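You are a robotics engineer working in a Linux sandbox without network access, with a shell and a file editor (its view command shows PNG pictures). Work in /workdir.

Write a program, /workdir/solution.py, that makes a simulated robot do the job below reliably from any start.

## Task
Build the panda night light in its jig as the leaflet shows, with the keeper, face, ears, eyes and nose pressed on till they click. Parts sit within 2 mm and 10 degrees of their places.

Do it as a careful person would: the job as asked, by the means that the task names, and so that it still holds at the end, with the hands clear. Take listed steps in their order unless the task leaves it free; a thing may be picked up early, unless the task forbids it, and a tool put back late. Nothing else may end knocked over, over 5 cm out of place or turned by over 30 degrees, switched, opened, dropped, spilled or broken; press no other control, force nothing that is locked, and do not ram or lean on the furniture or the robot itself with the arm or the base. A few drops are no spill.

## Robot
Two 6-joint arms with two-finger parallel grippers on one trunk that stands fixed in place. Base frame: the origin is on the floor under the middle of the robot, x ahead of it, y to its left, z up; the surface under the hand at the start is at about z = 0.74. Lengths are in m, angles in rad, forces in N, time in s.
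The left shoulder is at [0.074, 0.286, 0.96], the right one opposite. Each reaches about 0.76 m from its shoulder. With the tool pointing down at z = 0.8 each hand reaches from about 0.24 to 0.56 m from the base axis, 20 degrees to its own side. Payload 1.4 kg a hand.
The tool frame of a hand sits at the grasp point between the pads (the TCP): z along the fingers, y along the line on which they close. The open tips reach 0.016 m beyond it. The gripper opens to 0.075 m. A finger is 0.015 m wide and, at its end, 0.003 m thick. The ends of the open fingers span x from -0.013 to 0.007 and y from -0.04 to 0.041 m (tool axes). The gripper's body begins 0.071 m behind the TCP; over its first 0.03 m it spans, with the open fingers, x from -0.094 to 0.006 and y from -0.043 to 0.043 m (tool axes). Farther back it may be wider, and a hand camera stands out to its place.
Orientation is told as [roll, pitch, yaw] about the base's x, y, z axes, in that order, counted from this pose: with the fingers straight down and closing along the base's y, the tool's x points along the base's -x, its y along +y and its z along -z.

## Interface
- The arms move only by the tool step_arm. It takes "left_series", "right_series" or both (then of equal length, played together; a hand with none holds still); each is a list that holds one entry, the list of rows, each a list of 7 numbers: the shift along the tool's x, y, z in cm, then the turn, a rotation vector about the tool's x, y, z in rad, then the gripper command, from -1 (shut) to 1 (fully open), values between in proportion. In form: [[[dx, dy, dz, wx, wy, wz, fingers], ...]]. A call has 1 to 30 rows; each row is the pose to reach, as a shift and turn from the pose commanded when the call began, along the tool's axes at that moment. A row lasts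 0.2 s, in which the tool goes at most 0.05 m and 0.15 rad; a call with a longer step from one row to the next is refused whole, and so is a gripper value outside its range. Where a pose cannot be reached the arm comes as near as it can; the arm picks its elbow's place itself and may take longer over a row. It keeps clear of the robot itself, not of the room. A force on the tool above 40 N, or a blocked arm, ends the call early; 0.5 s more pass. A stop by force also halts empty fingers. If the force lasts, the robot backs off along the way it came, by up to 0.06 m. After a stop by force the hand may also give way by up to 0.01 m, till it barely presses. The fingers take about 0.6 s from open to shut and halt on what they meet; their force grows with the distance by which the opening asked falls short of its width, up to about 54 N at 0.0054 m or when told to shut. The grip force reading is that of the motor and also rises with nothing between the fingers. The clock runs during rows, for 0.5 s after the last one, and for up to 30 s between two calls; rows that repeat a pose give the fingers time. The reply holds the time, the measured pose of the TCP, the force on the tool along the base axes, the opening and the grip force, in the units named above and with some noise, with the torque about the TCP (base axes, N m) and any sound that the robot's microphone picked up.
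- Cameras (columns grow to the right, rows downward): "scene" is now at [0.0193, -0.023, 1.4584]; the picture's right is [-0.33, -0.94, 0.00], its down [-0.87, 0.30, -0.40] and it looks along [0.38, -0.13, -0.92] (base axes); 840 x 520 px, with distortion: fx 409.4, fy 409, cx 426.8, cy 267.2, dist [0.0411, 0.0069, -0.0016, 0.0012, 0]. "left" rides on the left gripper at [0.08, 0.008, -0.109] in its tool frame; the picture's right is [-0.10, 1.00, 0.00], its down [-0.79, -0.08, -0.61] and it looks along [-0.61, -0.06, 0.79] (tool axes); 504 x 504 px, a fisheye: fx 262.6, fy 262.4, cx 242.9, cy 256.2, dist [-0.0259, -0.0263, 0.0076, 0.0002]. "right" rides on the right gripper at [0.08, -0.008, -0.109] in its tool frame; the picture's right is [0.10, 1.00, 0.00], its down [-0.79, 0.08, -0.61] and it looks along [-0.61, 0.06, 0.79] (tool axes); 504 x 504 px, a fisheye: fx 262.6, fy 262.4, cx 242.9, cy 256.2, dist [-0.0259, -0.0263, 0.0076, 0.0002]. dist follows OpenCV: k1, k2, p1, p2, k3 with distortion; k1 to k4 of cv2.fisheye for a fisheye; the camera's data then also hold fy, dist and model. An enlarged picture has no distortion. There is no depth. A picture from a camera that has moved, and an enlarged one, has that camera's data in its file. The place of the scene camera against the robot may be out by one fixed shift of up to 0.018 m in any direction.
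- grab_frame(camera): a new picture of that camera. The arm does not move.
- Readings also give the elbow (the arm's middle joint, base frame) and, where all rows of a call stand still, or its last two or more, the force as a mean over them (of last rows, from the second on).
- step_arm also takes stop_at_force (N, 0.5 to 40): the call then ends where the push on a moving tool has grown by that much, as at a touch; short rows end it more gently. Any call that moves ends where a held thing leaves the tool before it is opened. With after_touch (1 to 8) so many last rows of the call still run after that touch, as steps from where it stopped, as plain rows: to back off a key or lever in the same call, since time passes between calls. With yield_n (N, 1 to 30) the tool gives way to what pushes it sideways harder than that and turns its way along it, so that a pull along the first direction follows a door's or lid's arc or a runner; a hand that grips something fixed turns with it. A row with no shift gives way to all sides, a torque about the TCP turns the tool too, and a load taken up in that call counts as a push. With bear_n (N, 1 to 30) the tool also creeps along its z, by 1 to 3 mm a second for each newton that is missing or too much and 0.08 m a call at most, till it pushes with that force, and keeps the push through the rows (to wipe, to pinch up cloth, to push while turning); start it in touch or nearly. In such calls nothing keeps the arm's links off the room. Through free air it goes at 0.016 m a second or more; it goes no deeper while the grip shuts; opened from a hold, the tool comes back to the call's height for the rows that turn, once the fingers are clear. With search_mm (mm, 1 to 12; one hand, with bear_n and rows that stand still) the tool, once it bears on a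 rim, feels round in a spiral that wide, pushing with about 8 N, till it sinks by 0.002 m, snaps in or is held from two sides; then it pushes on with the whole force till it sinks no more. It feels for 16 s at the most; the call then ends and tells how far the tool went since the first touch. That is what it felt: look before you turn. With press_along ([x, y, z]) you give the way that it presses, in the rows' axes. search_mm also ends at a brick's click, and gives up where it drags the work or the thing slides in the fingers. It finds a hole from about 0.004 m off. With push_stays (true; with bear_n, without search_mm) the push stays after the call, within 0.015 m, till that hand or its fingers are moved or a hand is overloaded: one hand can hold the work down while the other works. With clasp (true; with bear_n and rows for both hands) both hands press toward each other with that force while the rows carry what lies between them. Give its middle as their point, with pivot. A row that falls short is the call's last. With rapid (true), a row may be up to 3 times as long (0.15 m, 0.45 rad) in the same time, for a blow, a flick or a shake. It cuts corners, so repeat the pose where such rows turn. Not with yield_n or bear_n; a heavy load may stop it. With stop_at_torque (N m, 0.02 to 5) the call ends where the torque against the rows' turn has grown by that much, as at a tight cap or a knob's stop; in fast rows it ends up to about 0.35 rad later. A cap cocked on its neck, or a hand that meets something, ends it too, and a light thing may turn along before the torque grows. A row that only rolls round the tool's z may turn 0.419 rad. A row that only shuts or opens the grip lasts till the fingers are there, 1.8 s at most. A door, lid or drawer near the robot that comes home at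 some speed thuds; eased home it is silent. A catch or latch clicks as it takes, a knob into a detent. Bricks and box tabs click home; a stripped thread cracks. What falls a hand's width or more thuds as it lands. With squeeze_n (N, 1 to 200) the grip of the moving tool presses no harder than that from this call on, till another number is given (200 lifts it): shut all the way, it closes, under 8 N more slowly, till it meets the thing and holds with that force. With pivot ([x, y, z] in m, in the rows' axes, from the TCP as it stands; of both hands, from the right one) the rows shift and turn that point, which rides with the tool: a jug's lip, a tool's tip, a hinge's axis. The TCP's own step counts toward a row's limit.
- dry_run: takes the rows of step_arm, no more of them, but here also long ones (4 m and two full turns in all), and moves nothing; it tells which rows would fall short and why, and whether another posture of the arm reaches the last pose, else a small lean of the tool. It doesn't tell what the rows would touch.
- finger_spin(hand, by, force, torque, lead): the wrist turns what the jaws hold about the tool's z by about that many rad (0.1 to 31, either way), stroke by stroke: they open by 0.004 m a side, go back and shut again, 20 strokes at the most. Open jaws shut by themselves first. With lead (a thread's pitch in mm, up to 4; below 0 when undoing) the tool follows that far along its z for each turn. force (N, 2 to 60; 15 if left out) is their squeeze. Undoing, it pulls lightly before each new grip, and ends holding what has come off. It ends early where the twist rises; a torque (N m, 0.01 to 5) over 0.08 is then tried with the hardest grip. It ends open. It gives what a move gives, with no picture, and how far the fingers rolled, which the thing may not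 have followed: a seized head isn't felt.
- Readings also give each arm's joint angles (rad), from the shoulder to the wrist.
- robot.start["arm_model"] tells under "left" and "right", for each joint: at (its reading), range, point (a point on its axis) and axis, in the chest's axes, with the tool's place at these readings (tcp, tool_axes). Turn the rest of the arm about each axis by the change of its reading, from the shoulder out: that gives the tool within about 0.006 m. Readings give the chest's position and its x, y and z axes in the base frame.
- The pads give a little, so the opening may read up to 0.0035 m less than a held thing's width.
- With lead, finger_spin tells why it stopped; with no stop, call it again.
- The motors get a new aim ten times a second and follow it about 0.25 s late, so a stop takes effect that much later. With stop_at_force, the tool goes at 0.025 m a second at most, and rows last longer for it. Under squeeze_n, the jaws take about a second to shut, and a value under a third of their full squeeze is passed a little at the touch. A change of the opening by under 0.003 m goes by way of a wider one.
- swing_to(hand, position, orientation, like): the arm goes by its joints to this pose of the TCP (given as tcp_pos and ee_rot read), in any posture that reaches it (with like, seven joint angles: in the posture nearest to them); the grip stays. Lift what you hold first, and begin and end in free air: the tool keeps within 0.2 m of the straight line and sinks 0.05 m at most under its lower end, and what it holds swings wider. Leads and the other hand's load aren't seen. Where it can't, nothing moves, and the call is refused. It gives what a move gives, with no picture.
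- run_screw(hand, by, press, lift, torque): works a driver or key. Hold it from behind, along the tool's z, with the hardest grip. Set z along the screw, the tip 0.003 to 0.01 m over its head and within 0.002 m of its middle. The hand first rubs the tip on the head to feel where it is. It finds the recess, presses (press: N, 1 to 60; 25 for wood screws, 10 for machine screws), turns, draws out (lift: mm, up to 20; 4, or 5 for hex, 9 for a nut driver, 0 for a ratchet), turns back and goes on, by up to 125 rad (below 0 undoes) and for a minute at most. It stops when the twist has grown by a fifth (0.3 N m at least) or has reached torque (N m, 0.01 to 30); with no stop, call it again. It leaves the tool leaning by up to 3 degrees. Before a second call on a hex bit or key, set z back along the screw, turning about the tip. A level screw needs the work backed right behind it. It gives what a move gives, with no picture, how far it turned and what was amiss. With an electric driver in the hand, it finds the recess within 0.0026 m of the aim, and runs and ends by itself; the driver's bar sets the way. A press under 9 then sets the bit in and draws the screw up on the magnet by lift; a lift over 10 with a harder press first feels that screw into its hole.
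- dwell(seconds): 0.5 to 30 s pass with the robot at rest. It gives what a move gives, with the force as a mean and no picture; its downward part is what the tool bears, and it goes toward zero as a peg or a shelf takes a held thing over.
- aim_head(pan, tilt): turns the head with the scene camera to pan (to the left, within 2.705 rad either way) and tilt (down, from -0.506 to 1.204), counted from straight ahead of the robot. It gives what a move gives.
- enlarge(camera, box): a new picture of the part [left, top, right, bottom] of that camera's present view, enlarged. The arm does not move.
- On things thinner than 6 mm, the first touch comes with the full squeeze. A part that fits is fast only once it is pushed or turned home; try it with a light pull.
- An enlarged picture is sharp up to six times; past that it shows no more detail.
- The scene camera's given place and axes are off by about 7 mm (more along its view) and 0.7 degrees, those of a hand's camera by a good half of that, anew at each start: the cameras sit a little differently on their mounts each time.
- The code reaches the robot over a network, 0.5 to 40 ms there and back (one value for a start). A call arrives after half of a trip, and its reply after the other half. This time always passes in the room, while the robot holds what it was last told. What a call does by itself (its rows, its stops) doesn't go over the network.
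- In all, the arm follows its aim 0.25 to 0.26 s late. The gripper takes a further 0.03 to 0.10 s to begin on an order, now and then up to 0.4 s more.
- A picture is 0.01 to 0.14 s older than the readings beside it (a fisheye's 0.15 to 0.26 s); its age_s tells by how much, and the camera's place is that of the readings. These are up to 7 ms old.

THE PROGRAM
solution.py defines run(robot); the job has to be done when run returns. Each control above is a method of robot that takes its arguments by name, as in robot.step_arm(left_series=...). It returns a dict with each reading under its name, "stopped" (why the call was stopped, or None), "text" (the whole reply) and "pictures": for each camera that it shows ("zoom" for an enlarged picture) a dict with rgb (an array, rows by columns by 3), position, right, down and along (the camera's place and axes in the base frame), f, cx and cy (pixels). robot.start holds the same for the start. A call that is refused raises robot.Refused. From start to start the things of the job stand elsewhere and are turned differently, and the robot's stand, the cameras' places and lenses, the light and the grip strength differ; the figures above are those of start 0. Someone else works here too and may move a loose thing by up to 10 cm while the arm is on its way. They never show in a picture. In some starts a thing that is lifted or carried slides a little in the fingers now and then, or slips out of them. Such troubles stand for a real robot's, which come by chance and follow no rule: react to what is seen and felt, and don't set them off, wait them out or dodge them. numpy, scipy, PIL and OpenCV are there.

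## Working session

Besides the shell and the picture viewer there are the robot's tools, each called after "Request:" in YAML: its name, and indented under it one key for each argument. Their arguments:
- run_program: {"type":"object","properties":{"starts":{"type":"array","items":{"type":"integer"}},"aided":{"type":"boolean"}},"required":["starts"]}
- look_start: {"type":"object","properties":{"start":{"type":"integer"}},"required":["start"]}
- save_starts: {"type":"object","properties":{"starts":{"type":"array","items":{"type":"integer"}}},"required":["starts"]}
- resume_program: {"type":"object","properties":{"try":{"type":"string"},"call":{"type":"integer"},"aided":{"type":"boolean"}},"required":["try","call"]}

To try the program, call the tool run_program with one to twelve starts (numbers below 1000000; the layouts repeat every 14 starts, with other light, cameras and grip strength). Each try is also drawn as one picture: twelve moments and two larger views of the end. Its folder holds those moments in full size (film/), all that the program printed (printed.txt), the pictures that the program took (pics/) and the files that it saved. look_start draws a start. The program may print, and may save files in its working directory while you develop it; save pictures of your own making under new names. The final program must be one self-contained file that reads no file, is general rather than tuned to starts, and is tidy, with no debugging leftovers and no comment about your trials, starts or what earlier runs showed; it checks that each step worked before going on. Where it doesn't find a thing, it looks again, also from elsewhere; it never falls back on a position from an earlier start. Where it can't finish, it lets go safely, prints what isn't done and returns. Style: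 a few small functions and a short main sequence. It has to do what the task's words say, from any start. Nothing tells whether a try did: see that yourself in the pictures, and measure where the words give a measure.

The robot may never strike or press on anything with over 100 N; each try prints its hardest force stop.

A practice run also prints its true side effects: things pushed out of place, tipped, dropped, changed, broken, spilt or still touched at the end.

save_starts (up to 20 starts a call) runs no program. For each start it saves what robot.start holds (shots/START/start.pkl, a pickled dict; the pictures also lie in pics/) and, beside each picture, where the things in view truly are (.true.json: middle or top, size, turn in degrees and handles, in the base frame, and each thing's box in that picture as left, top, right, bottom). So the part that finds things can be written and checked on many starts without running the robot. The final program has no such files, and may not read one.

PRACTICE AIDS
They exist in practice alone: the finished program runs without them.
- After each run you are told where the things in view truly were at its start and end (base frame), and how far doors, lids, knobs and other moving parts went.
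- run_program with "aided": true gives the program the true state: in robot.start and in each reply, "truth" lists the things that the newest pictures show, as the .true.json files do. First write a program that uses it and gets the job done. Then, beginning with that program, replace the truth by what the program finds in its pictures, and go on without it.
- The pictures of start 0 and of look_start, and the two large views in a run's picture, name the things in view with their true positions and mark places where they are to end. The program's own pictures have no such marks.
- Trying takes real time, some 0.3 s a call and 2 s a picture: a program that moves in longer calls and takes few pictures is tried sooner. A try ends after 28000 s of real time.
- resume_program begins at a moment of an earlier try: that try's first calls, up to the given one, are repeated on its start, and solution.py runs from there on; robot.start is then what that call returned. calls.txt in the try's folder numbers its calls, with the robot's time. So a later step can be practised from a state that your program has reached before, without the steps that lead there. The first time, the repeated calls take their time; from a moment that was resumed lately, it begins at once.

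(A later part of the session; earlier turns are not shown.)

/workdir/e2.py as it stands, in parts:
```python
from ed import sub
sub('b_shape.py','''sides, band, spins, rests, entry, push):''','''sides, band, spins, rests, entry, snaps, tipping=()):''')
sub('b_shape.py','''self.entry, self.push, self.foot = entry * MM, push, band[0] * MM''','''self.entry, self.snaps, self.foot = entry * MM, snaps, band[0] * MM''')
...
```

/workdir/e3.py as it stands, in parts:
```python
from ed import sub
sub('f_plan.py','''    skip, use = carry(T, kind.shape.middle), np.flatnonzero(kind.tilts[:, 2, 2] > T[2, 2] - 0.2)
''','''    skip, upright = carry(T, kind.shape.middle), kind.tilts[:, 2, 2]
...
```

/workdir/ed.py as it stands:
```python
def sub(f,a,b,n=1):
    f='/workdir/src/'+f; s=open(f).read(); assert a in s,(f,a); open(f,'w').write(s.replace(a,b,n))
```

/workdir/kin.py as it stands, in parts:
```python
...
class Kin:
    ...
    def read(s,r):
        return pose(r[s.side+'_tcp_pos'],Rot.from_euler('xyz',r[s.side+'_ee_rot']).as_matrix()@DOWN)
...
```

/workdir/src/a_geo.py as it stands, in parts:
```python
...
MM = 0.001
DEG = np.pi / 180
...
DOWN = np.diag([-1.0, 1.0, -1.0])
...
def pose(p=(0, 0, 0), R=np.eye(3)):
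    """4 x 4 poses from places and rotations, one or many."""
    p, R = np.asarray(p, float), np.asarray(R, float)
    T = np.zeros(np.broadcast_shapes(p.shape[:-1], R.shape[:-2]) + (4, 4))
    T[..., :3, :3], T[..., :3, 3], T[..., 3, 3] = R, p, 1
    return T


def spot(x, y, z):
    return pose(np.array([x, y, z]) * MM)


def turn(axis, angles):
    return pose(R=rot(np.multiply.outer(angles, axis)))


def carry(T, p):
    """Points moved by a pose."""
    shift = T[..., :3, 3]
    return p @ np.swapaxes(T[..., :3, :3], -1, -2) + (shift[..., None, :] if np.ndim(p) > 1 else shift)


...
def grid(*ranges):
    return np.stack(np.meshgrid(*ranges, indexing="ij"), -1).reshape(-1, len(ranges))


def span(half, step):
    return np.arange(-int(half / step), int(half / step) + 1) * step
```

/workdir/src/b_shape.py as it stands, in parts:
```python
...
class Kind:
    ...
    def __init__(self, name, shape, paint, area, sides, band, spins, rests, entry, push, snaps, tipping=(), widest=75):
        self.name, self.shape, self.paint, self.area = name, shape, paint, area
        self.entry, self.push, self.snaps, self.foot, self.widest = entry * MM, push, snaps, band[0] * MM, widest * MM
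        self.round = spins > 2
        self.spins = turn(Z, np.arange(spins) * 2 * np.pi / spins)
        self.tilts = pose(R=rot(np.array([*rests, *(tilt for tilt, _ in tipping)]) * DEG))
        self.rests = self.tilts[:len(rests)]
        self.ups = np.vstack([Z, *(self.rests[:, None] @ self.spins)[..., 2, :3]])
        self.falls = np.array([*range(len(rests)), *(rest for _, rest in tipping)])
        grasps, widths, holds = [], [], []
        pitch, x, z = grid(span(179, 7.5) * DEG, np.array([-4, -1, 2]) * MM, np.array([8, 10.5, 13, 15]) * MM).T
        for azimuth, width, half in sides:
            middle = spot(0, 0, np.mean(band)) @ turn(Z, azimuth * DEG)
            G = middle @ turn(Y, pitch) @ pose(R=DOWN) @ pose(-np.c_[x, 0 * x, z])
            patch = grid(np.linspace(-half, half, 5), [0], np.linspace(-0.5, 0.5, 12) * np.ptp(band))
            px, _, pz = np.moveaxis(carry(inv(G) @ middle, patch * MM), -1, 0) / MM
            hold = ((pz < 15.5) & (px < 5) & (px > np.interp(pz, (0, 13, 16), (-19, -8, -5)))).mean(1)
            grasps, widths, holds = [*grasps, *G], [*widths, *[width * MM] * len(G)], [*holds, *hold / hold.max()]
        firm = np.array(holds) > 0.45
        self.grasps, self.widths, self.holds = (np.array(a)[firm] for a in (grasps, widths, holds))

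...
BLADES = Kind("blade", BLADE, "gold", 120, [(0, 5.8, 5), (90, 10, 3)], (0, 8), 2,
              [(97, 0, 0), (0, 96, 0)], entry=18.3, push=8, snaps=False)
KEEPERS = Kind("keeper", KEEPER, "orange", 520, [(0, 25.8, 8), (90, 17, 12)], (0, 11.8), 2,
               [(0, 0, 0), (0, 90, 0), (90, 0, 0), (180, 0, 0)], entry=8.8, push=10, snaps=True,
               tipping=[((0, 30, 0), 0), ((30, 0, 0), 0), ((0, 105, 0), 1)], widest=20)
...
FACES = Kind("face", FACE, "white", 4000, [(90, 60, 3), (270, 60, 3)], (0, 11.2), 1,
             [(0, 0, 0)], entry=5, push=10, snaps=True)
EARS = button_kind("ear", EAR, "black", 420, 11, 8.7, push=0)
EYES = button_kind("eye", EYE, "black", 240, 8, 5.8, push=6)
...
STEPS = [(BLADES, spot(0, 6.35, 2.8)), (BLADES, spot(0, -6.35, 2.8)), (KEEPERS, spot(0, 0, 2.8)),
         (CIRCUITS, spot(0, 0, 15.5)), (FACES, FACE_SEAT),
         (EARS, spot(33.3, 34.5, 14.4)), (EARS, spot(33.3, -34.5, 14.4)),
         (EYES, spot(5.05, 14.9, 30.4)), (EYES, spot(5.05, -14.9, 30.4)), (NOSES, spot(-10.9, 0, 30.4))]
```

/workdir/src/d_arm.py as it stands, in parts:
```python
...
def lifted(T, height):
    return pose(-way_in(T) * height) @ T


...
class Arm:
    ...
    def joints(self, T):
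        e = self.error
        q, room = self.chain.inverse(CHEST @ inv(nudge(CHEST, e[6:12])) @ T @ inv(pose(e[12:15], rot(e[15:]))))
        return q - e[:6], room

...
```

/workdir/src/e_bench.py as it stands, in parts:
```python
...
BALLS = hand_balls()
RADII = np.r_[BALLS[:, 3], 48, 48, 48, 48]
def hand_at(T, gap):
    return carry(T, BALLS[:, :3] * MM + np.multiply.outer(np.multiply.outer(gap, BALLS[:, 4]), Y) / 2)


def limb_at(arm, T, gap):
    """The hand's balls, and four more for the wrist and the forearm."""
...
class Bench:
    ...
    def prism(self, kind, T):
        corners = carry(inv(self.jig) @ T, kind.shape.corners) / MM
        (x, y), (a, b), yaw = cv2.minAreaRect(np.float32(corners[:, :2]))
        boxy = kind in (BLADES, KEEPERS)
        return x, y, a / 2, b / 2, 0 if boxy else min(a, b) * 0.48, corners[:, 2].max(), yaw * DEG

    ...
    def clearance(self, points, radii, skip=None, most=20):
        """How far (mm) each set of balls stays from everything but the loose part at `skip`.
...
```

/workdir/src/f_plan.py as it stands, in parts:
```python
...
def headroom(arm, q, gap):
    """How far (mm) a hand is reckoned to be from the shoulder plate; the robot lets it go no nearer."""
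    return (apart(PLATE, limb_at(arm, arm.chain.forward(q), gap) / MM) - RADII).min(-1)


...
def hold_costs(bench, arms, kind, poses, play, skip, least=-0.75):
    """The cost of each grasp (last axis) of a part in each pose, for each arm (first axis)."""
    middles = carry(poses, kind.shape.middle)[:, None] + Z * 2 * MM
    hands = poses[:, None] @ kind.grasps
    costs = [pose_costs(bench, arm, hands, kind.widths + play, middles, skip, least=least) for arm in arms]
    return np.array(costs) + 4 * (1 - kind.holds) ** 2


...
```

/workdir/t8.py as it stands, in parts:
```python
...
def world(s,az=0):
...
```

```bash
cd /workdir && cat src/y_main.py src/z_dev.py src/x_run.py build.sh t8.py dv.py ed.py lg.sh; nproc; free -g
```

```text
def run(robot):
    job = Job(robot)
    for kind, place in STEPS:
        job.install(kind, place)
import pickle, time, traceback
np.set_printoptions(precision=2, suppress=True, linewidth=200)
LOG, SEEN = [], []
def slim(r): return {a: b for a, b in r.items() if a not in ("pictures", "truth", "arm_model")}
def mm(d): return np.r_[d[:3] / MM, d[3:] / DEG]
def draw(v, items, z=2, gain=1):
    im = cv2.resize(np.clip(v.image[..., ::-1] * float(gain), 0, 255).astype(np.uint8), None, fx=z, fy=z, interpolation=cv2.INTER_CUBIC)
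    for k, it in enumerate(items):
        for p in v.edges(*it)[1]: cv2.circle(im, tuple(int(x) for x in ((p + .5) * z - .5) * 16), 16, [(0, 0, 255), (0, 255, 0), (255, 0, 255), (255, 255, 0)][k % 4], -1, cv2.LINE_AA, 4)
    return im

def say(*a): print(*a, flush=True)
def TRACE(arm):
    r = arm.reply
    for line in r['text'].split('\n'):
        if not line.startswith(('time', 'left_', 'right_', 'chest', 'head', 'truth')) and line.strip() and 'joints allow' not in line and 'so far' not in line and r['time'] > 0: say('   text', r['time'], line[:150])
SHOT = [0]
def show(tag, v, items):
    SHOT[0] += 1; name = f'v{SHOT[0]:03d}_{tag}'
    im = draw(v, items, 1.5, 1.2); cv2.putText(im, name, (4, 22), 0, .8, (0, 255, 255), 2); cv2.imwrite(name + '.jpg', im)
    pickle.dump((v.picture, v.camera, [it[1] for it in items]), open(name + '.pkl', 'wb'))
import sys, os
def run(robot):
    out = sys.stdout; sys.stdout = open('log.txt', 'w')
    try:
        job = Job(robot)
        for k, (kind, place) in enumerate(STEPS[:NSTEP]):
            job.install(kind, place)
    except Exception:
        traceback.print_exc(file=sys.stdout); print(traceback.format_exc()[-300:], file=out)
NSTEP = 10
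#!/bin/bash
# build.sh [extra files]: solution.py from the library and the given dev files
cd /workdir; cat src/[a-w]_*.py "$@" > solution.py; python3 -c "import ast;ast.parse(open('solution.py').read())"
from dv import *
import json,sys
HID={0:[('ear',.179,-.32,.7485,180),('nose',.179,-.052,.747,0)],2:[('nose',.515,-.262,.747,0)],10:[('nose',.51,-.191,.747,0)],12:[('nose',.631,-.067,.747,0)],11:[('eye',.593,.005,.747,0)]}
KIND={'blade':BLADES,'keeper':KEEPERS,'circuit':CIRCUITS,'panda face':FACES,'ear':EARS,'eye':EYES,'nose':NOSES}
def world(s,az=0):
    class R: start=pickle.load(open(f'shots/{s}/start.pkl','rb'))
    arms=[Arm(R,side) for side in('left','right')]
    seen={}
    for n in (s,s+14):
      for c in ['scene','left','right']:
        try:
            for t in json.load(open(f'shots/{n}/pics/000_{c}.true.json'))['things']: seen[(t['name'],tuple(t['centre']))]=t
        except FileNotFoundError: pass
    if s+14 in(14,16,18,20,21,24,25,26,27):
        for t in pickle.load(open(f'runs/014_start{s+14}/log.pkl','rb'))['truth']: seen[(t['name'],tuple(t['centre']))]=t
    ts=list(seen.values()); b=[(.3,-.055),(.4,-.005),(.4,-.105),(.35,-.005),(.45,-.005),(.4,-.055),(.4,-.005),(.4,-.105),(.35,-.055),(.3,-.005),(.4,-.005),(.5,.045),(.5,-.055),(.5,-.005)][s]
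    J=pose([b[0]+.035,b[1],.772]); lf=[t for t in ts if 'night light leaflet' in t['name']]
    L=pose([lf[0]['centre'][0]-.077,lf[0]['centre'][1],.74])@turn(Z,(lf[0]['yaw']+90)*DEG) if lf else J@spot(160,0,-32)
    B=Bench(J,L); parts=[]
    ts=[t for t in ts if any(w in t['name'] for w in('panda','keeper','mains blade','green circuit'))]+[dict(name=n,centre=[x,y,z],yaw=0,tilt=tl) for n,x,y,z,tl in HID.get(s,[])]
    for t in ts:
        k=[v for n,v in KIND.items() if t['name'].endswith(n) or n in t['name'] and n in('circuit',)]
        if not k: continue
        k=k[0]; R_=turn(Z,(t['yaw']+90)*DEG)
        if t['tilt']>5: R_=turn(Z,az)@turn(Y,t['tilt']*DEG)@(turn(Z,(t['yaw']+90)*DEG-az) if k is FACES else np.eye(4))
        T=pose(np.array(t['centre'])-carry(R_,k.shape.middle))@R_
        if not any(norm(T[:2,3]-p[1][:2,3])<.004 for p in parts): parts.append((k,T))
    return B,arms,parts
def play(s,az=0,only=None):
    B,arms,parts=world(s,az); out=[]
    for kind,place in STEPS:
        c=[p for p in parts if p[0] is kind]
        if not c: out.append(kind.name[:3]+'?'); B.built.append((kind,B.jig@place)); continue
        parts=[p for p in parts if p is not c[0]]; T=c[0][1]; txt=f'{kind.name[:3]}'+(f'({np.arccos(T[2,2]*.9999)/DEG:.0f})' if T[2,2]<.99 else '')
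        for n in range(5 if only is None or kind in only else 0):
            B.loose=[B.prism(*p) for p in parts+[(kind,T)]]
            try: m=plan_move(B,arms,kind,T,B.jig@place)
            except Trouble: txt+=' NO'; break
            txt+=f' {m.arm.side[0]}{m.cost:.0f}/{np.arccos(-m.hand[2,2]*.9999)/DEG:.0f}'+{'seat':'','mat':'>%.0f'%(np.arccos(m.end[2,2]*.9999)/DEG),'drag':'~'}[m.way]
            if m.way=='seat':
                if kind.snaps:
                    try: a,h,g=plan_press(B,arms,kind,B.jig@place); txt+=' p%s%.0f'%(a.side[0],np.arccos(-h[2,2]*.9999)/DEG)*(kind is EARS)
                    except Trouble: txt+=' NOPRESS'
                break
            T=m.end
            if m.way=='mat':
                k=np.abs(kind.tilts[:,2]-T[2]).sum(1); k2=np.abs((kind.tilts@turn(Z,np.pi))[:,2]-T[2]).sum(1); k[:]=np.minimum(np.abs(kind.tilts[:,2,:3]-T[2,:3]).sum(1),np.abs((kind.tilts@turn(Z,np.pi))[:,2,:3]-T[2,:3]).sum(1)); j=k.argmin()
                if kind.falls[j]!=j:
                    ax=unit(np.cross(T[:3,2],Z)); d=np.arccos(T[2,2])-np.arccos(kind.tilts[kind.falls[j]][2,2]); T=B.dropped(kind.shape,nudge(T,np.r_[0,0,0,ax*d]))
        out+=[txt]*(len(txt)>10 or ' NO' in txt or '(' in txt); B.built.append((kind,B.jig@place))
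    print(s,' | '.join(out),'%.0fs'%time.process_time(),flush=True)
if __name__=='__main__':
    for s in map(int,sys.argv[1:]): play(s,only=[globals()[k] for k in os.environ['ONLY'].split()] if 'ONLY' in os.environ else None)
import os; os.environ["OMP_NUM_THREADS"]=os.environ["OPENBLAS_NUM_THREADS"]="1"
import glob, json, sys
for f in sorted(glob.glob('/workdir/src/[a-w]_*.py'))+['/workdir/src/z_dev.py']: exec(compile(open(f).read(), f, 'exec'))
from mont import mont
from plot import plot
def load(f):
    d=json.load(open(f[:-4]+'.json')); d['rgb']=cv2.imread(f)[...,::-1].copy(); return d
def ortho(v,T,xr,yr,res,grid=0.02,gain=1):
    xs=np.arange(xr[1],xr[0],-res); ys=np.arange(yr[1],yr[0],-res)
    P=np.stack([*np.meshgrid(xs,ys,indexing='ij'),np.zeros((len(xs),len(ys)))],-1)
    im=np.clip(sample(v.image,v.pixels(carry(T,P.reshape(-1,3))).reshape(len(xs),len(ys),2))[...,::-1]*gain,0,255).astype(np.uint8).copy()
    if grid:
        o=im.copy()
        for x in np.arange(np.ceil(xr[0]/grid),xr[1]/grid)*grid:
            r=int(round((xr[1]-x)/res)); cv2.line(o,(0,r),(9999,r),(255,255,0),1); cv2.putText(im,f'{x*1e3:.0f}',(2,r-2),0,.4,(0,255,255),1)
        for y in np.arange(np.ceil(yr[0]/grid),yr[1]/grid)*grid:
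            r=int(round((yr[1]-y)/res)); cv2.line(o,(r,0),(r,9999),(255,255,0),1); cv2.putText(im,f'{y*1e3:.0f}',(r+2,12),0,.4,(0,255,255),1)
        im=cv2.addWeighted(im,.75,o,.25,0)
    return im
def sub(f,a,b,n=1):
    f='/workdir/src/'+f; s=open(f).read(); assert a in s,(f,a); open(f,'w').write(s.replace(a,b,n))
#!/bin/bash
# lg.sh RUN [pattern-to-drop]: short logs
for d in /workdir/runs/$1*; do echo "== $d"; grep -v '^  File\|^    [a-zA-Z~^]\|^     \|^cal \|^fingers\|^\[\|^jig\|^Traceback\|^<run' $d/log.txt | grep -v "${2:-@@@}" | sed 's/  */ /g; s/\[ /[/g; s/ \]/]/g; s/00000*[0-9]*//g; s/99999*[0-9]*//g' | cut -c1-150; done
2
               total        used        free      shared  buff/cache   available
Mem:               3           0           3           0           0           3
Swap:              0           0           0
```

```bash
cd /workdir && (python3 t8.py 0 1 2 3 4 5 6 > a.txt 2>&1 & python3 t8.py 7 8 9 10 11 12 13 > b.txt 2>&1; wait); cat a.txt b.txt; cat t15.py
```

```text
0 ear l0/1 pr6 | ear(179) r64/23~ r30/8>179 l22/38>97 r9/45 pr6 46s
1 kee(90) NO | ear r3/23 pl16 | ear r1/1 pr16 | nos(179) l30/45>97 l13/8>55 l5/25 84s
2 kee(28) l11/6>30 r3/15 | ear r1/8 pr6 | ear r0/1 pr8 | eye(90) r13/15>44 r4/22 107s
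3 kee(90) l24/23>30 r3/8 | fac(20) r14/1~ r1/20 | ear l0/1 pl8 | ear r0/1 pr8 | eye(179) r26/45>97 r12/23>44 r4/22 153s
4 bla? | bla? | kee l17/1>1 r8/23 | ear l5/23 pl26 | ear r4/23 pr21 | eye(45) r13/30>44 r4/22 164s
5 bla? | kee r16/8>1 r3/8 | ear r1/15 pr12 | ear r3/23 pr12 176s
6 kee NO | fac(22) r7/36 | ear l1/1 pl16 | ear(179) r31/30>97 l11/23>33 r1/18 pr16 206s
7 ear r1/8 pr6 | ear r0/1 pr8 | eye(45) r52/42~ r5/23 10s
8 kee l14/8>1 r3/15 | ear r8/8 pr6 | ear r0/1 pr6 22s
9 fac r28/8~ r12/8>1 l1/8 | ear r1/8 pl6 | ear r0/1 pl6 28s
10 kee NO | ear r3/23 pl16 | ear(34) r2/19 pr16 39s
11 bla? | bla? | fac r13/23>1 l3/15 | ear l10/23 pl31 | ear l10/30 pr35 | eye r44/30~ r9/30 45s
12 bla NO | kee l12/1>1 r4/15 | fac r11/15>1 r2/15 | ear r9/30 pl35 | ear r9/23 pr31 | nos r16/38>1 r4/15 60s
13 kee l61/36~ l26/38>30 r6/23 | ear(179) r46/8>179 r38/38>97 l25/30>33 r11/10 pl31 | ear l14/38 pr31 | eye l23/38>1 l5/23 | eye(45) r43/1~ r12/1>44 r5/22 100s
from t8 import *
for s in (11,12,13):
    B,arms,parts=world(s)
    print(s,'leaflet',(inv(B.jig)@B.leaflet)[:3,3]/MM, [(k.name,(inv(B.jig)@T)[:3,3].round(3)*1000) for k,T in parts if k in (EARS,EYES,NOSES)])
    for kind,place in STEPS[:5]: B.built.append((kind,B.jig@place))
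    for kind,place in STEPS[5:]:
        ends=B.jig@place@kind.spins
        put=hold_costs(B,arms,kind,ends,4*MM,None,0.5)
        lowest = (hand_at(kind.grasps, kind.widths)[..., 2] - BALLS[:, 3] * MM)[:, BALLS[:, 2] > -25].min(1)
        put[..., lowest < kind.foot + 0.7 * MM] = np.inf
        for a,arm in enumerate(arms):
            i,g=np.unravel_index(put[a].argmin(),put[a].shape); H=ends[i]@kind.grasps[g]
            print('  ',kind.name,arm.side,put[a].min().round(1),np.isfinite(put[a]).sum(),H[:3,2],H[:3,0],arm.joints(H)[1],arm.joints(lifted(H,.03))[1],B.clearance(limb_at(arm,H[None],.026),RADII))
```

```bash
cd /workdir && cat > t20.py <<'E'
from t8 import *
def why(B,arms,kind,ends,play,skip,sel):
    hands=(ends[:,None]@kind.grasps[sel]).reshape(-1,4,4); gaps=np.tile(kind.widths[sel]+play,len(ends))
    lean=np.arccos(np.clip(-hands[:,2,2],-1,1)); ok=lean<56*DEG; hands,gaps=hands[ok],gaps[ok]
    for arm in arms:
        q,room=arm.joints(hands); room=np.minimum(room,arm.joints(lifted(hands,.03))[1])
        cl=B.clearance(limb_at(arm,hands,gaps),RADII,skip,3); hr=headroom(arm,q,gaps)
        print(arm.side,len(hands),'room ok',(room>.03).sum(),'clear ok',(cl>.5).sum(),'head',(hr>.5).sum(),'both',((room>.03)&(cl>.5)&(hr>.5)).sum(), 'max cl|room',cl[room>.03].max() if (room>.03).any() else None)
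for s in map(int,sys.argv[1:]):
    B,arms,parts=world(s)
    print(s,[(k.name,((inv(B.jig)@T)[:3,3]*1000).round()) for k,T in parts if k in (KEEPERS,BLADES)])
    for kind,place in STEPS[:2]: B.built.append((kind,B.jig@place))
    B.loose=[B.prism(*p) for p in parts if p[0] is not BLADES]
    k=KEEPERS; ends=B.jig@STEPS[2][1]@k.spins
    lowest = (hand_at(k.grasps, k.widths)[..., 2] - BALLS[:, 3] * MM)[:, BALLS[:, 2] > -25].min(1)
    sel=(k.widths<.02)&(lowest>k.foot+.7*MM)
    why(B,arms,k,ends,4*MM,None,sel)
    T=[T for kk,T in parts if kk is k][0]
    print(T[:3,:3]); why(B,arms,k,T@k.spins,6*MM,carry(T,k.shape.middle),k.widths<.02); why(B,arms,k,T@k.spins,6*MM,carry(T,k.shape.middle),k.widths>.02)
E
python3 t20.py 1 6 10 5 12
```

```text
1 [('blade', array([ 10., 134.,  -1.])), ('blade', array([10., 96., -1.])), ('keeper', array([ 75.,  53., -24.]))]
left 44 room ok 0 clear ok 22 head 44 both 0 max cl|room None
right 44 room ok 0 clear ok 22 head 44 both 0 max cl|room None
[[ 0.  0.  1.]
 [ 0.  1.  0.]
 [-1.  0.  0.]]
left 0 room ok 0 clear ok 0 head 0 both 0 max cl|room None
right 0 room ok 0 clear ok 0 head 0 both 0 max cl|room None
left 332 room ok 69 clear ok 56 head 332 both 25 max cl|room 3.0
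right 332 room ok 45 clear ok 56 head 332 both 9 max cl|room 3.0
6 [('blade', array([ 10., 134.,  -1.])), ('blade', array([10., 96., -1.])), ('keeper', array([ 78.,  46., -32.]))]
left 44 room ok 0 clear ok 22 head 44 both 0 max cl|room None
right 44 room ok 0 clear ok 22 head 44 both 0 max cl|room None
[[ 0.99  0.16  0.  ]
 [-0.16  0.99  0.  ]
 [ 0.    0.    1.  ]]
left 248 room ok 124 clear ok 0 head 248 both 0 max cl|room -0.9580284471145557
right 248 room ok 30 clear ok 0 head 248 both 0 max cl|room -3.1319231980146425
left 290 room ok 56 clear ok 6 head 290 both 3 max cl|room 2.1402864559529107
right 290 room ok 38 clear ok 6 head 290 both 1 max cl|room 1.2811944963623176
10 [('keeper', array([ 56., -91., -20.])), ('blade', array([ 10., 134.,  -1.])), ('blade', array([10., 96., -1.]))]
left 44 room ok 0 clear ok 22 head 44 both 0 max cl|room None
right 44 room ok 0 clear ok 22 head 44 both 0 max cl|room None
[[-0.96 -0.28  0.  ]
 [ 0.28 -0.96  0.  ]
 [ 0.    0.    1.  ]]
left 248 room ok 44 clear ok 26 head 248 both 0 max cl|room 0.2780149732189292
right 248 room ok 53 clear ok 26 head 248 both 0 max cl|room 0.34899999999997444
left 290 room ok 38 clear ok 34 head 290 both 2 max cl|room 1.9851542731880611
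right 290 room ok 72 clear ok 34 head 290 both 11 max cl|room 2.849000000000033
5 [('blade', array([10., 96., -1.])), ('keeper', array([-148.,  194.,  -32.]))]
left 44 room ok 0 clear ok 22 head 44 both 0 max cl|room None
right 44 room ok 27 clear ok 22 head 44 both 16 max cl|room 3.0
[[-1.    0.09  0.  ]
 [-0.09 -1.    0.  ]
 [ 0.    0.    1.  ]]
left 248 room ok 186 clear ok 0 head 248 both 0 max cl|room -1.5548979832385328
right 248 room ok 47 clear ok 0 head 218 both 0 max cl|room -2.934248091929116
left 290 room ok 163 clear ok 15 head 156 both 0 max cl|room 1.426582867736042
right 290 room ok 145 clear ok 15 head 159 both 4 max cl|room 2.8635366699373606
12 [('keeper', array([-60., 208., -20.])), ('blade', array([10., 96., -1.])), ('blade', array([ 10., 134.,  -1.]))]
left 44 room ok 0 clear ok 22 head 44 both 0 max cl|room None
right 44 room ok 22 clear ok 22 head 44 both 11 max cl|room 3.0
[[ 0.85  0.53  0.  ]
 [-0.53  0.85  0.  ]
 [ 0.    0.    1.  ]]
left 248 room ok 203 clear ok 9 head 248 both 9 max cl|room 3.0
right 248 room ok 24 clear ok 9 head 248 both 0 max cl|room -0.10778212136159926
left 290 room ok 81 clear ok 27 head 290 both 13 max cl|room 3.0
right 290 room ok 0 clear ok 27 head 290 both 0 max cl|room None
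```

```bash
cd /workdir && cat > t21.py <<'E'
from t8 import *
B,arms,parts=world(6)
for a in arms: print(a.side,a.chain.range.T, a.chain.at, a.chain.point[0])
k=KEEPERS; ends=B.jig@STEPS[2][1]@k.spins
for arm in arms:
  for e in ends:
    for p in (-30,-15,0,15,30):
        H=e@spot(0,0,6)@turn(Z,np.pi/2)@turn(Y,p*DEG)@pose(R=DOWN)@spot(0,0,-12)
        q,room=arm.joints(H); print(arm.side,p,q,room.round(2),H[:3,2])
E
python3 t21.py
```

```text
left [[-2.58 -1.54  0.03 -1.54  0.03 -2.06]
 [ 3.02  2.06  3.05  1.54  3.11  2.06]] [-0.49  0.09  1.71  1.35  1.58 -0.49] [0.06 0.3  0.92]
right [[-2.58 -1.54  0.03 -1.54  0.03 -2.06]
 [ 3.02  2.06  3.05  1.54  3.11  2.06]] [0.25 0.18 1.6  1.36 1.56 0.24] [ 0.06 -0.3   0.92]
left -30 [0.76 1.3  0.54 1.54 1.94 2.06] -0.34 [ 0.    0.5  -0.87]
left -15 [0.69 1.07 0.95 1.3  1.77 2.06] -0.22 [ 0.    0.26 -0.97]
left 0 [0.61 0.88 1.32 0.94 1.57 2.06] -0.12 [ 0.  0. -1.]
left 15 [0.52 0.79 1.57 0.65 1.34 2.06] -0.05 [-0.   -0.26 -0.97]
left 30 [0.44 0.78 1.74 0.38 1.1  2.06] -0.01 [-0.   -0.5  -0.87]
left -30 [ 0.6   0.79  1.51  0.53  1.14 -0.91] 0.48 [-0.   -0.5  -0.87]
left -15 [ 0.68  0.92  1.22  0.83  1.37 -0.88] 0.34 [-0.   -0.26 -0.97]
left 0 [ 0.75  1.16  0.78  1.2   1.57 -0.82] 0.12 [ 0.  0. -1.]
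left 15 [ 0.81  1.32  0.54  1.47  1.75 -0.74] -0.15 [ 0.    0.26 -0.97]
left 30 [ 0.86  1.39  0.54  1.54  1.9  -0.64] -0.15 [ 0.    0.5  -0.87]
right -30 [ 0.58  0.77  1.54  0.52  1.14 -0.93] 0.5 [ 0.    0.5  -0.87]
right -15 [ 0.66  0.9   1.27  0.81  1.36 -0.89] 0.36 [ 0.    0.26 -0.97]
right 0 [ 0.73  1.11  0.87  1.16  1.57 -0.84] 0.17 [ 0.  0. -1.]
right 15 [ 0.8   1.32  0.54  1.47  1.75 -0.76] -0.15 [-0.   -0.26 -0.97]
right 30 [ 0.84  1.39  0.54  1.54  1.91 -0.66] -0.15 [-0.   -0.5  -0.87]
right -30 [0.74 1.3  0.54 1.54 1.95 2.06] -0.33 [-0.   -0.5  -0.87]
right -15 [0.67 1.03 1.02 1.26 1.77 2.06] -0.2 [-0.   -0.26 -0.97]
right 0 [0.59 0.86 1.36 0.92 1.57 2.06] -0.1 [ 0.  0. -1.]
right 15 [0.5  0.77 1.6  0.64 1.34 2.06] -0.03 [ 0.    0.26 -0.97]
right 30 [0.42 0.77 1.76 0.39 1.1  2.05] 0.01 [ 0.    0.5  -0.87]
```

```bash
cd /workdir && cat >> t21.py <<'E'
lowest = (hand_at(k.grasps, k.widths)[..., 2] - BALLS[:, 3] * MM)[:, BALLS[:, 2] > -25].min(1)
sel=(k.widths<.02)&(lowest>k.foot+.7*MM)
for kind,place in STEPS[:2]: B.built.append((kind,B.jig@place))
for e in ends[1:]:
  for G,h in zip(k.grasps[sel],k.holds[sel]):
    H=e@G
    if H[2,2]<-.5: print(H[:3,2],inv(G)[:3,3]/MM,h.round(2),[(a.joints(H)[1].round(2),a.joints(lifted(H,.03))[1].round(2)) for a in arms[:1]],B.clearance(limb_at(arms[0],H[None],.021),RADII))
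E
python3 t21.py | tail -23
```

```text
right 30 [0.42 0.77 1.76 0.39 1.1  2.05] 0.01 [ 0.    0.5  -0.87]
[ 0.    0.13 -0.99] [-4.77 -0.   16.35] 0.62 [(np.float64(-0.15), np.float64(-0.15))] [0.8]
[ 0.    0.13 -0.99] [ 1.23 -0.   18.85] 0.46 [(np.float64(-0.15), np.float64(-0.15))] [2.5]
[ 0.    0.26 -0.97] [-5.53 -0.   18.7 ] 0.48 [(np.float64(-0.15), np.float64(-0.15))] [3.11]
[ 0.    0.26 -0.97] [-2.53 -0.   18.7 ] 0.46 [(np.float64(-0.15), np.float64(-0.15))] [2.33]
[ 0.    0.26 -0.97] [ 0.47 -0.   18.7 ] 0.52 [(np.float64(-0.15), np.float64(-0.15))] [1.56]
[ 0.    0.38 -0.92] [-6.26 -0.   18.45] 0.5 [(np.float64(-0.15), np.float64(-0.15))] [2.98]
[ 0.    0.38 -0.92] [-3.26 -0.   18.45] 0.52 [(np.float64(-0.15), np.float64(-0.15))] [1.83]
[ 0.    0.38 -0.92] [-0.26 -0.   20.45] 0.48 [(np.float64(-0.15), np.float64(-0.15))] [2.53]
[ 0.    0.5  -0.87] [-6.95 -0.   15.61] 0.71 [(np.float64(-0.15), np.float64(-0.15))] [0.72]
[ 0.    0.5  -0.87] [-6.95 -0.   18.11] 0.54 [(np.float64(-0.15), np.float64(-0.15))] [2.56]
[ 0.    0.5  -0.87] [-3.95 -0.   18.11] 0.52 [(np.float64(-0.15), np.float64(-0.15))] [0.94]
[ 0.    0.5  -0.87] [-0.95 -0.   20.11] 0.52 [(np.float64(-0.15), np.float64(-0.15))] [0.43]
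[ 0.    0.61 -0.79] [-7.59 -0.   15.18] 0.73 [(np.float64(-0.17), np.float64(-0.22))] [-0.98]
[ 0.    0.61 -0.79] [-7.59 -0.   17.68] 0.58 [(np.float64(-0.18), np.float64(-0.23))] [-1.76]
[ 0.    0.61 -0.79] [-4.59 -0.   17.68] 0.6 [(np.float64(-0.17), np.float64(-0.22))] [-3.4]
[ 0.    0.61 -0.79] [-4.59 -0.   19.68] 0.48 [(np.float64(-0.18), np.float64(-0.23))] [-2.]
[ 0.    0.61 -0.79] [-1.59 -0.   19.68] 0.56 [(np.float64(-0.18), np.float64(-0.22))] [-0.22]
[ 0.    0.71 -0.71] [-8.17  0.   14.67] 0.75 [(np.float64(-0.26), np.float64(-0.31))] [-2.32]
[ 0.    0.71 -0.71] [-8.17 -0.   17.17] 0.6 [(np.float64(-0.26), np.float64(-0.31))] [-2.82]
[ 0.    0.71 -0.71] [-8.17 -0.   19.17] 0.46 [(np.float64(-0.27), np.float64(-0.32))] [-3.76]
[ 0.    0.71 -0.71] [-5.17 -0.   17.17] 0.62 [(np.float64(-0.26), np.float64(-0.31))] [-3.13]
[ 0.    0.71 -0.71] [-5.17  0.   19.17] 0.52 [(np.float64(-0.27), np.float64(-0.31))] [-1.88]
```

```bash
cd /workdir && PYTHONPATH=. python3 - <<'E'
from ed import sub
sub('b_shape.py','(90, 17, 12)]','(90, 17, 7)]')
E
(ONLY=KEEPERS python3 t8.py 0 1 2 3 4 5 6 > a.txt 2>&1 & ONLY=KEEPERS python3 t8.py 7 8 9 10 11 12 13 > b.txt 2>&1; wait); cat a.txt b.txt | sed 's/|[^k]*([0-9]*)//g'
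cat > t22.py <<'E'
from t8 import *
exec(open('t20.py').read().split('for s in map')[0])
for s in map(int,sys.argv[1:]):
    B,arms,parts=world(s); print('leaflet',(inv(B.jig)@B.leaflet)[:3,3]/MM)
    B.loose=[B.prism(*p) for p in parts]
    k=BLADES; lowest = (hand_at(k.grasps, k.widths)[..., 2] - BALLS[:, 3] * MM)[:, BALLS[:, 2] > -25].min(1)
    for st in (0,1):
      ends=B.jig@STEPS[st][1]@k.spins
      for w in (.0058,.01):
        sel=(abs(k.widths-w)<1e-4)&(lowest>k.foot+.7*MM); print('seat',st,w); why(B,arms,k,ends,4*MM,None,sel)
      B.built.append((k,B.jig@STEPS[st][1]))
    for T in [T for kk,T in parts if kk is k]:
      for w in (.0058,.01):
        print('take',((inv(B.jig)@T)[:3,3]*1000).round(),w);why(B,arms,k,T@k.spins,6*MM,carry(T,k.shape.middle),abs(k.widths-w)<1e-4)
E
python3 t22.py 12
```

```text
0 ear(179) 1s
1 kee(90) l22/15>90 l13/23>30 r3/1  26s
2 kee(28) l9/6>30 r2/8  35s
3 kee(90) l23/23>30 r2/1  49s
4 bla?  50s
5 bla? | kee r15/8>1 r2/1 60s
6 kee l13/23>30 r3/1  69s
7 eye(45) 1s
8  1s
9  1s
10 ear(34) 1s
11 bla? | bla? 1s
12 kee l11/1>1 r3/15 6s
13 kee l61/36~ l26/38>30 r5/23  19s
leaflet [160.   0. -32.]
seat 0 0.0058
left 54 room ok 0 clear ok 32 head 54 both 0 max cl|room None
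right 54 room ok 3 clear ok 32 head 54 both 3 max cl|room 1.6187379402736477
seat 0 0.01
left 74 room ok 2 clear ok 64 head 74 both 1 max cl|room 1.352715369815046
right 74 room ok 25 clear ok 64 head 74 both 21 max cl|room 3.0
seat 1 0.0058
left 54 room ok 0 clear ok 32 head 54 both 0 max cl|room None
right 54 room ok 3 clear ok 32 head 54 both 3 max cl|room 1.6187379402736477
seat 1 0.01
left 74 room ok 2 clear ok 63 head 74 both 1 max cl|room 1.352715369815046
right 74 room ok 30 clear ok 63 head 74 both 24 max cl|room 2.9740000000000064
take [10. 96. -1.] 0.0058
left 334 room ok 55 clear ok 54 head 334 both 1 max cl|room 1.1149952238801366
right 334 room ok 38 clear ok 54 head 334 both 0 max cl|room 0.49220508075697245
take [10. 96. -1.] 0.01
left 356 room ok 129 clear ok 69 head 356 both 20 max cl|room 3.0
right 356 room ok 23 clear ok 69 head 356 both 0 max cl|room 0.47802303179390293
take [ 10. 134.  -1.] 0.0058
left 334 room ok 66 clear ok 54 head 334 both 4 max cl|room 1.7687379402736494
right 334 room ok 27 clear ok 54 head 334 both 0 max cl|room 0.08850180744201319
take [ 10. 134.  -1.] 0.01
left 356 room ok 154 clear ok 65 head 356 both 25 max cl|room 3.0
right 356 room ok 12 clear ok 65 head 356 both 0 max cl|room -21.863353765337237
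```

```bash
cd /workdir && cat > t23.py <<'E'
from t8 import *
B,arms,parts=world(12); B.loose=[B.prism(*p) for p in parts]
k=BLADES; lowest = (hand_at(k.grasps, k.widths)[..., 2] - BALLS[:, 3] * MM)[:, BALLS[:, 2] > -25].min(1)
Ts=[T for kk,T in parts if kk is k]
for T in Ts:
 for arm in arms:
  print('blade',((inv(B.jig)@T)[:3,3]*1000).round(),arm.side); rows=[]
  for g,G in enumerate(k.grasps):
   if lowest[g]<k.foot+.7*MM: continue
   res=[]
   for P,play,skip in ((T,6,carry(T,k.shape.middle)),(B.jig@STEPS[0][1],4,None)):
     H=P@k.spins@G; q,room=arm.joints(H); r2=arm.joints(lifted(H,.03))[1]; cl=B.clearance(limb_at(arm,H,k.widths[g]+play*MM),RADII,skip,3)
     i=np.minimum(room,r2).argmax(); res+=[room[i],r2[i],cl[i]]
   lean=np.arccos(-H[0,2,2]*.9999)/DEG
   if lean<65: rows.append((min(res[0],res[1],res[3],res[4]),lean,k.widths[g]*1e3,k.holds[g],*inv(G)[[0,2],3]/MM,*res))
  rows.sort(reverse=True)
  for r in rows[:9]: print('  ',np.array(r))
E
python3 t23.py
```

```text
blade [10. 96. -1.] left
   [  0.32  60.    10.     0.48   5.46  17.     0.36   0.35 -14.5    0.33   0.32 -11.86]
   [  0.25  52.5   10.     0.52   5.17  17.44   0.32   0.3  -11.65   0.26   0.25  -1.08]
   [ 0.15 45.01 10.    0.53  4.83 17.83  0.27  0.25 -8.44  0.18  0.15  1.35]
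   [ 0.   37.51 10.    0.52  4.44 18.17  0.21  0.18 -2.61  0.05  0.    1.59]
   [-0.   30.01 10.    0.57 -3.   18.46  0.19  0.19  1.37 -0.   -0.   -1.24]
   [-0.01 30.01 10.    0.52 -6.   18.46  0.18  0.18  2.87 -0.01 -0.01  1.2 ]
   [-0.01 30.01 10.    0.75 -6.   16.46  0.18  0.18  1.14 -0.01 -0.01  0.54]
   [-0.01 22.51 10.    0.57 -2.53 18.7   0.17  0.17  1.93 -0.01 -0.01  1.52]
   [-0.01 37.51 10.    0.52 -6.44 18.17  0.19  0.19  2.67 -0.01 -0.01  0.03]
blade [10. 96. -1.] right
   [  0.29  60.    10.     0.48   5.46  17.     0.3    0.29 -19.82   0.4    0.39  -8.45]
   [  0.21  52.5   10.     0.52   5.17  17.44   0.23   0.21 -14.02   0.36   0.35  -0.7 ]
   [ 0.11 45.01 10.    0.53  4.83 17.83  0.14  0.11  0.48  0.32  0.3   1.35]
   [ 0.02 30.01 10.    0.57 -3.   18.46  0.02  0.02 -4.73  0.2   0.2   1.22]
   [ 0.01 30.01 10.    0.52 -6.   18.46  0.01  0.01 -4.28  0.19  0.19  2.72]
   [ 0.01 30.01 10.    0.75 -6.   16.46  0.01  0.01 -5.99  0.19  0.19  0.99]
   [  0.01  37.51  10.     0.52  -6.44  18.17   0.01   0.01 -12.62   0.21   0.21   0.77]
   [ 0.01 22.51 10.    0.57 -2.53 18.7   0.01  0.01  1.93  0.18  0.18  1.78]
   [  0.01  37.51  10.     0.75  -6.44  16.17   0.01   0.01 -12.52   0.2    0.2   -0.47]
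blade [ 10. 134.  -1.] left
   [  0.32  60.    10.     0.48   5.46  17.     0.36   0.35 -50.18   0.33   0.32 -11.86]
   [  0.25  52.5   10.     0.52   5.17  17.44   0.33   0.32 -49.65   0.26   0.25  -1.08]
   [  0.15  45.01  10.     0.53   4.83  17.83   0.3    0.28 -46.44   0.18   0.15   1.35]
   [  0.    37.51  10.     0.52   4.44  18.17   0.25   0.23 -33.87   0.05   0.     1.59]
   [-0.   30.01 10.    0.57 -3.   18.46  0.27  0.27  0.72 -0.   -0.   -1.24]
   [-0.01 30.01 10.    0.52 -6.   18.46  0.27  0.27  2.87 -0.01 -0.01  1.2 ]
   [-0.01 30.01 10.    0.75 -6.   16.46  0.26  0.26  1.14 -0.01 -0.01  0.54]
   [-0.01 22.51 10.    0.57 -2.53 18.7   0.24  0.24  1.93 -0.01 -0.01  1.52]
   [ -0.01  37.51  10.     0.52  -6.44  18.17   0.29   0.29 -10.05  -0.01  -0.01   0.03]
blade [ 10. 134.  -1.] right
   [  0.23  60.    10.     0.48   5.46  17.     0.24   0.23 -35.3    0.4    0.39  -8.45]
   [  0.13  52.5   10.     0.52   5.17  17.44   0.15   0.13 -22.78   0.36   0.35  -0.7 ]
   [ -0.04  45.01  10.     0.53   4.83  17.83   0.    -0.04 -10.61   0.32   0.3    1.35]
   [-0.05 30.01 10.    0.57 -3.   18.46 -0.05 -0.05 -4.88  0.2   0.2   1.22]
   [-0.05 30.01 10.    0.52 -6.   18.46 -0.05 -0.05 -3.43  0.19  0.19  2.72]
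   [-0.06 30.01 10.    0.75 -6.   16.46 -0.06 -0.06 -5.16  0.19  0.19  0.99]
   [ -0.06  37.51  10.     0.52  -6.44  18.17  -0.06  -0.06 -14.49   0.21   0.21   0.77]
   [ -0.07  37.51  10.     0.75  -6.44  16.17  -0.07  -0.07 -15.69   0.2    0.2   -0.47]
   [ -0.09  45.01  10.     0.52  -6.83  17.83  -0.09  -0.09 -20.     0.21   0.21  -1.04]
```

```bash
cd /workdir && cat > t24.py <<'E'
from t8 import *
def table(k,azimuth,width,half,band):
    print(k.name,width)
    for fine in (0,1):
      out=[]
      for p in span(53,7.5):
        pitch,x,z=grid([p*DEG],(np.arange(-7,6,.5) if fine else np.array([-4,-1,2]))*MM,(np.arange(8,18,.5) if fine else np.array([8,10.5,13,15]))*MM).T
        middle = spot(0, 0, np.mean(band)) @ turn(Z, azimuth * DEG)
        G = middle @ turn(Y, pitch) @ pose(R=DOWN) @ pose(-np.c_[x, 0 * x, z])
        patch = grid(np.linspace(-half, half, 5), [0], np.linspace(-0.5, 0.5, 12) * np.ptp(band))
        px, _, pz = np.moveaxis(carry(inv(G) @ middle, patch * MM), -1, 0) / MM
        hold = ((pz < 15.5) & (px < 5) & (px > np.interp(pz, (0, 13, 16), (-19, -8, -5)))).mean(1)
        lowest = (hand_at(G, np.full(len(G),width*MM))[..., 2] - BALLS[:, 3] * MM)[:, BALLS[:, 2] > -25].min(1)
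        hold[lowest<k.foot+.7*MM]=0; i=hold.argmax(); out.append(f'{p:.0f}:{hold[i]:.2f}({x[i]/MM:.1f},{z[i]/MM:.1f})')
      print('  ',*out)
table(BLADES,0,5.8,5,(0,8)); table(BLADES,90,10,3,(0,8)); table(KEEPERS,90,17,7,(0,11.8)); table(EYES,0,16,0,(0,5.8)); table(EARS,0,22,0,(0,8.7)); table(FACES,90,60,3,(0,11.2))
E
python3 t24.py
```

```text
blade 5.8
   -52:0.42(2.0,15.0) -45:0.40(2.0,15.0) -38:0.42(2.0,15.0) -30:0.42(2.0,15.0) -22:0.53(-1.0,15.0) -15:0.57(-1.0,15.0) -8:0.62(2.0,13.0) 0:0.75(-1.0,13.0) 8:0.77(-1.0,13.0) 15:0.70(-4.0,13.0) 22:0.68(-4.0,13.0) 30:0.68(-4.0,13.0) 38:0.68(-4.0,13.0) 45:0.68(-4.0,13.0) 52:0.00(-4.0,8.0)
   -52:0.50(3.0,13.0) -45:0.47(3.0,13.5) -38:0.50(2.0,14.0) -30:0.55(1.0,14.5) -22:0.57(0.0,14.5) -15:0.67(-0.5,14.0) -8:0.73(-0.5,13.5) 0:0.75(-1.0,13.0) 8:0.78(-0.5,13.0) 15:0.75(-3.0,13.0) 22:0.72(-4.5,12.5) 30:0.72(-7.0,11.0) 38:0.75(-7.0,10.5) 45:0.80(-7.0,10.0) 52:0.00(-7.0,8.0)
blade 10
   -52:0.52(2.0,15.0) -45:0.53(2.0,15.0) -38:0.52(2.0,15.0) -30:0.53(2.0,15.0) -22:0.57(-1.0,15.0) -15:0.57(-1.0,15.0) -8:0.72(2.0,13.0) 0:0.75(-1.0,13.0) 8:0.78(-1.0,13.0) 15:0.73(-4.0,13.0) 22:0.75(-4.0,13.0) 30:0.75(-4.0,13.0) 38:0.75(-4.0,13.0) 45:0.77(-4.0,13.0) 52:0.00(-4.0,8.0)
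   -52:0.63(3.0,13.0) -45:0.63(3.0,13.5) -38:0.63(2.0,14.0) -30:0.65(1.5,14.0) -22:0.68(1.0,14.0) -15:0.72(1.5,13.5) -8:0.73(-1.5,13.5) 0:0.75(-3.0,13.0) 8:0.83(-3.0,12.5) 15:0.80(-4.0,12.5) 22:0.78(-5.5,12.0) 30:0.77(-5.5,12.0) 38:0.80(-5.0,12.0) 45:0.83(-6.0,11.0) 52:0.00(-7.0,8.0)
keeper 17
   -52:0.47(2.0,13.0) -45:0.47(2.0,13.0) -38:0.45(-1.0,15.0) -30:0.45(2.0,13.0) -22:0.55(-1.0,13.0) -15:0.55(-4.0,13.0) -8:0.55(-4.0,13.0) 0:0.55(-4.0,13.0) 8:0.77(-4.0,10.5) 15:0.58(-4.0,13.0) 22:0.60(-4.0,13.0) 30:0.72(-4.0,10.5) 38:0.73(-4.0,10.5) 45:0.73(-4.0,10.5) 52:0.00(-4.0,8.0)
   -52:0.57(2.0,11.5) -45:0.55(1.5,12.0) -38:0.55(1.0,12.5) -30:0.55(0.5,12.5) -22:0.58(-0.5,12.5) -15:0.63(-2.5,12.5) -8:0.70(-2.5,12.0) 0:0.77(-2.5,11.0) 8:0.77(-4.0,10.5) 15:0.75(-4.5,10.5) 22:0.73(-6.5,9.5) 30:0.77(-6.0,9.5) 38:0.78(-6.0,9.0) 45:0.85(-5.5,8.5) 52:0.27(-7.0,16.0)
eye 16
   -52:0.00(-4.0,8.0) -45:0.00(-4.0,8.0) -38:0.00(-4.0,8.0) -30:0.58(2.0,15.0) -22:0.58(2.0,15.0) -15:0.58(2.0,15.0) -8:0.58(-4.0,15.0) 0:0.58(-4.0,15.0) 8:0.58(-4.0,15.0) 15:0.58(-4.0,15.0) 22:0.58(-4.0,15.0) 30:0.58(-4.0,15.0) 38:0.58(-4.0,15.0) 45:0.58(-4.0,15.0) 52:0.00(-4.0,8.0)
   -52:0.75(3.5,14.5) -45:0.75(3.5,14.5) -38:0.75(4.0,14.0) -30:0.75(4.0,14.0) -22:0.75(4.0,14.0) -15:0.75(3.5,14.0) -8:0.75(3.0,14.0) 0:0.75(-5.5,14.0) 8:0.83(-5.0,13.5) 15:0.83(-5.0,13.5) 22:0.83(-5.0,13.5) 30:0.75(-6.5,12.5) 38:0.75(-7.0,12.0) 45:0.75(-7.0,11.5) 52:0.00(-7.0,8.0)
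ear 22
   -52:0.58(2.0,15.0) -45:0.58(2.0,15.0) -38:0.58(2.0,15.0) -30:0.58(2.0,15.0) -22:0.58(-1.0,15.0) -15:0.75(2.0,13.0) -8:0.75(2.0,13.0) 0:0.75(-4.0,13.0) 8:0.75(-4.0,13.0) 15:0.75(-4.0,13.0) 22:0.75(-4.0,13.0) 30:0.83(-4.0,13.0) 38:0.83(-4.0,13.0) 45:0.83(-4.0,13.0) 52:0.00(-4.0,8.0)
   -52:0.83(2.5,13.5) -45:0.83(2.5,13.5) -38:0.83(3.0,13.0) -30:0.83(2.5,13.0) -22:0.83(3.5,12.5) -15:0.83(3.5,12.5) -8:0.83(3.5,12.5) 0:0.83(-5.5,12.5) 8:0.83(-5.5,12.0) 15:0.92(-4.5,12.0) 22:0.83(-5.0,12.0) 30:0.83(-5.5,11.5) 38:0.83(-6.5,10.5) 45:0.83(-7.0,9.5) 52:0.00(-7.0,8.0)
face 60
   -52:0.67(2.0,13.0) -45:0.67(2.0,13.0) -38:0.67(2.0,13.0) -30:0.67(2.0,13.0) -22:0.72(-1.0,13.0) -15:0.72(-1.0,13.0) -8:0.70(-1.0,13.0) 0:0.67(-1.0,13.0) 8:0.70(-1.0,13.0) 15:0.72(-1.0,13.0) 22:0.72(-1.0,13.0) 30:0.73(-1.0,13.0) 38:0.75(-1.0,13.0) 45:0.87(-4.0,10.5) 52:0.00(-4.0,8.0)
   -52:0.73(2.0,12.0) -45:0.72(1.0,13.0) -38:0.73(1.5,12.5) -30:0.75(0.0,13.0) -22:0.77(0.5,12.5) -15:0.80(0.5,12.0) -8:0.83(1.5,11.5) 0:0.83(-2.5,11.5) 8:0.87(-2.0,11.0) 15:0.85(-3.5,11.0) 22:0.83(-5.0,10.5) 30:0.83(-3.0,11.5) 38:0.85(-5.0,10.0) 45:0.88(-4.5,10.0) 52:0.27(-7.0,16.5)
```

```bash
cd /workdir && PYTHONPATH=. python3 - <<'E'
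from ed import sub
sub('b_shape.py','np.array(holds) > 0.45','np.array(holds) > 0.38')
sub('f_plan.py','4 * (1 - kind.holds) ** 2','(0.5 / kind.holds) ** 4')
E
(python3 t8.py 0 1 2 3 4 5 6 > a.txt 2>&1 & python3 t8.py 12 7 8 9 10 11 13 > b.txt 2>&1; wait); cat a.txt b.txt
```

```text
0 ear l0/1 pr6 | ear(179) r64/23~ r30/8>179 l22/38>97 r8/45 pr6 53s
1 kee(90) l21/15>90 l12/23>30 r2/1 | ear r2/23 pl16 | ear r1/1 pr16 | nos(179) l30/45>97 l13/8>55 l4/25 108s
2 kee(28) l9/6>30 r1/8 | ear r1/8 pr6 | ear r0/1 pr8 | eye(90) r12/15>44 r3/22 128s
3 kee(90) l22/23>30 r1/8 | fac(20) r14/1~ r1/20 | ear l0/1 pl8 | ear r0/1 pr8 | eye(179) r26/45>97 r12/23>44 r3/22 171s
4 bla? | bla? | ear l4/23 pl26 | ear r4/23 pr21 | eye(45) r13/30>44 r3/22 176s
5 bla? | kee l14/8>1 r1/8 | ear r1/15 pr12 | ear r2/23 pr12 190s
6 kee l13/23>30 r2/1 | fac(22) r7/36 | ear l1/1 pl16 | ear(179) r31/30>97 l11/23>33 r1/18 pr16 229s
12 kee l11/1>1 r3/15 | fac r11/15>1 r2/15 | ear r9/30 pl35 | ear r8/23 pr31 | nos r16/38>1 r4/15 12s
7 ear r1/8 pr6 | ear r0/1 pr8 | eye(45) r52/42~ r5/23 22s
8 ear r8/8 pr6 | ear r0/1 pr6 26s
9 fac r28/8~ r12/8>1 l1/8 | ear r1/8 pl6 | ear r0/1 pl6 34s
10 ear r2/23 pl16 | ear(34) r2/19 pr16 36s
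11 bla? | bla? | fac r12/23>1 l2/15 | ear l10/23 pl31 | ear l9/30 pr35 | eye r43/30~ r8/30 42s
13 kee l57/36~ l22/38>30 r5/23 | ear(179) r46/8>179 r38/38>97 l24/30>33 r11/10 pl31 | ear l13/38 pr31 | eye l22/38>1 l5/23 | eye(45) r43/1~ r12/1>44 r5/22 86s
```

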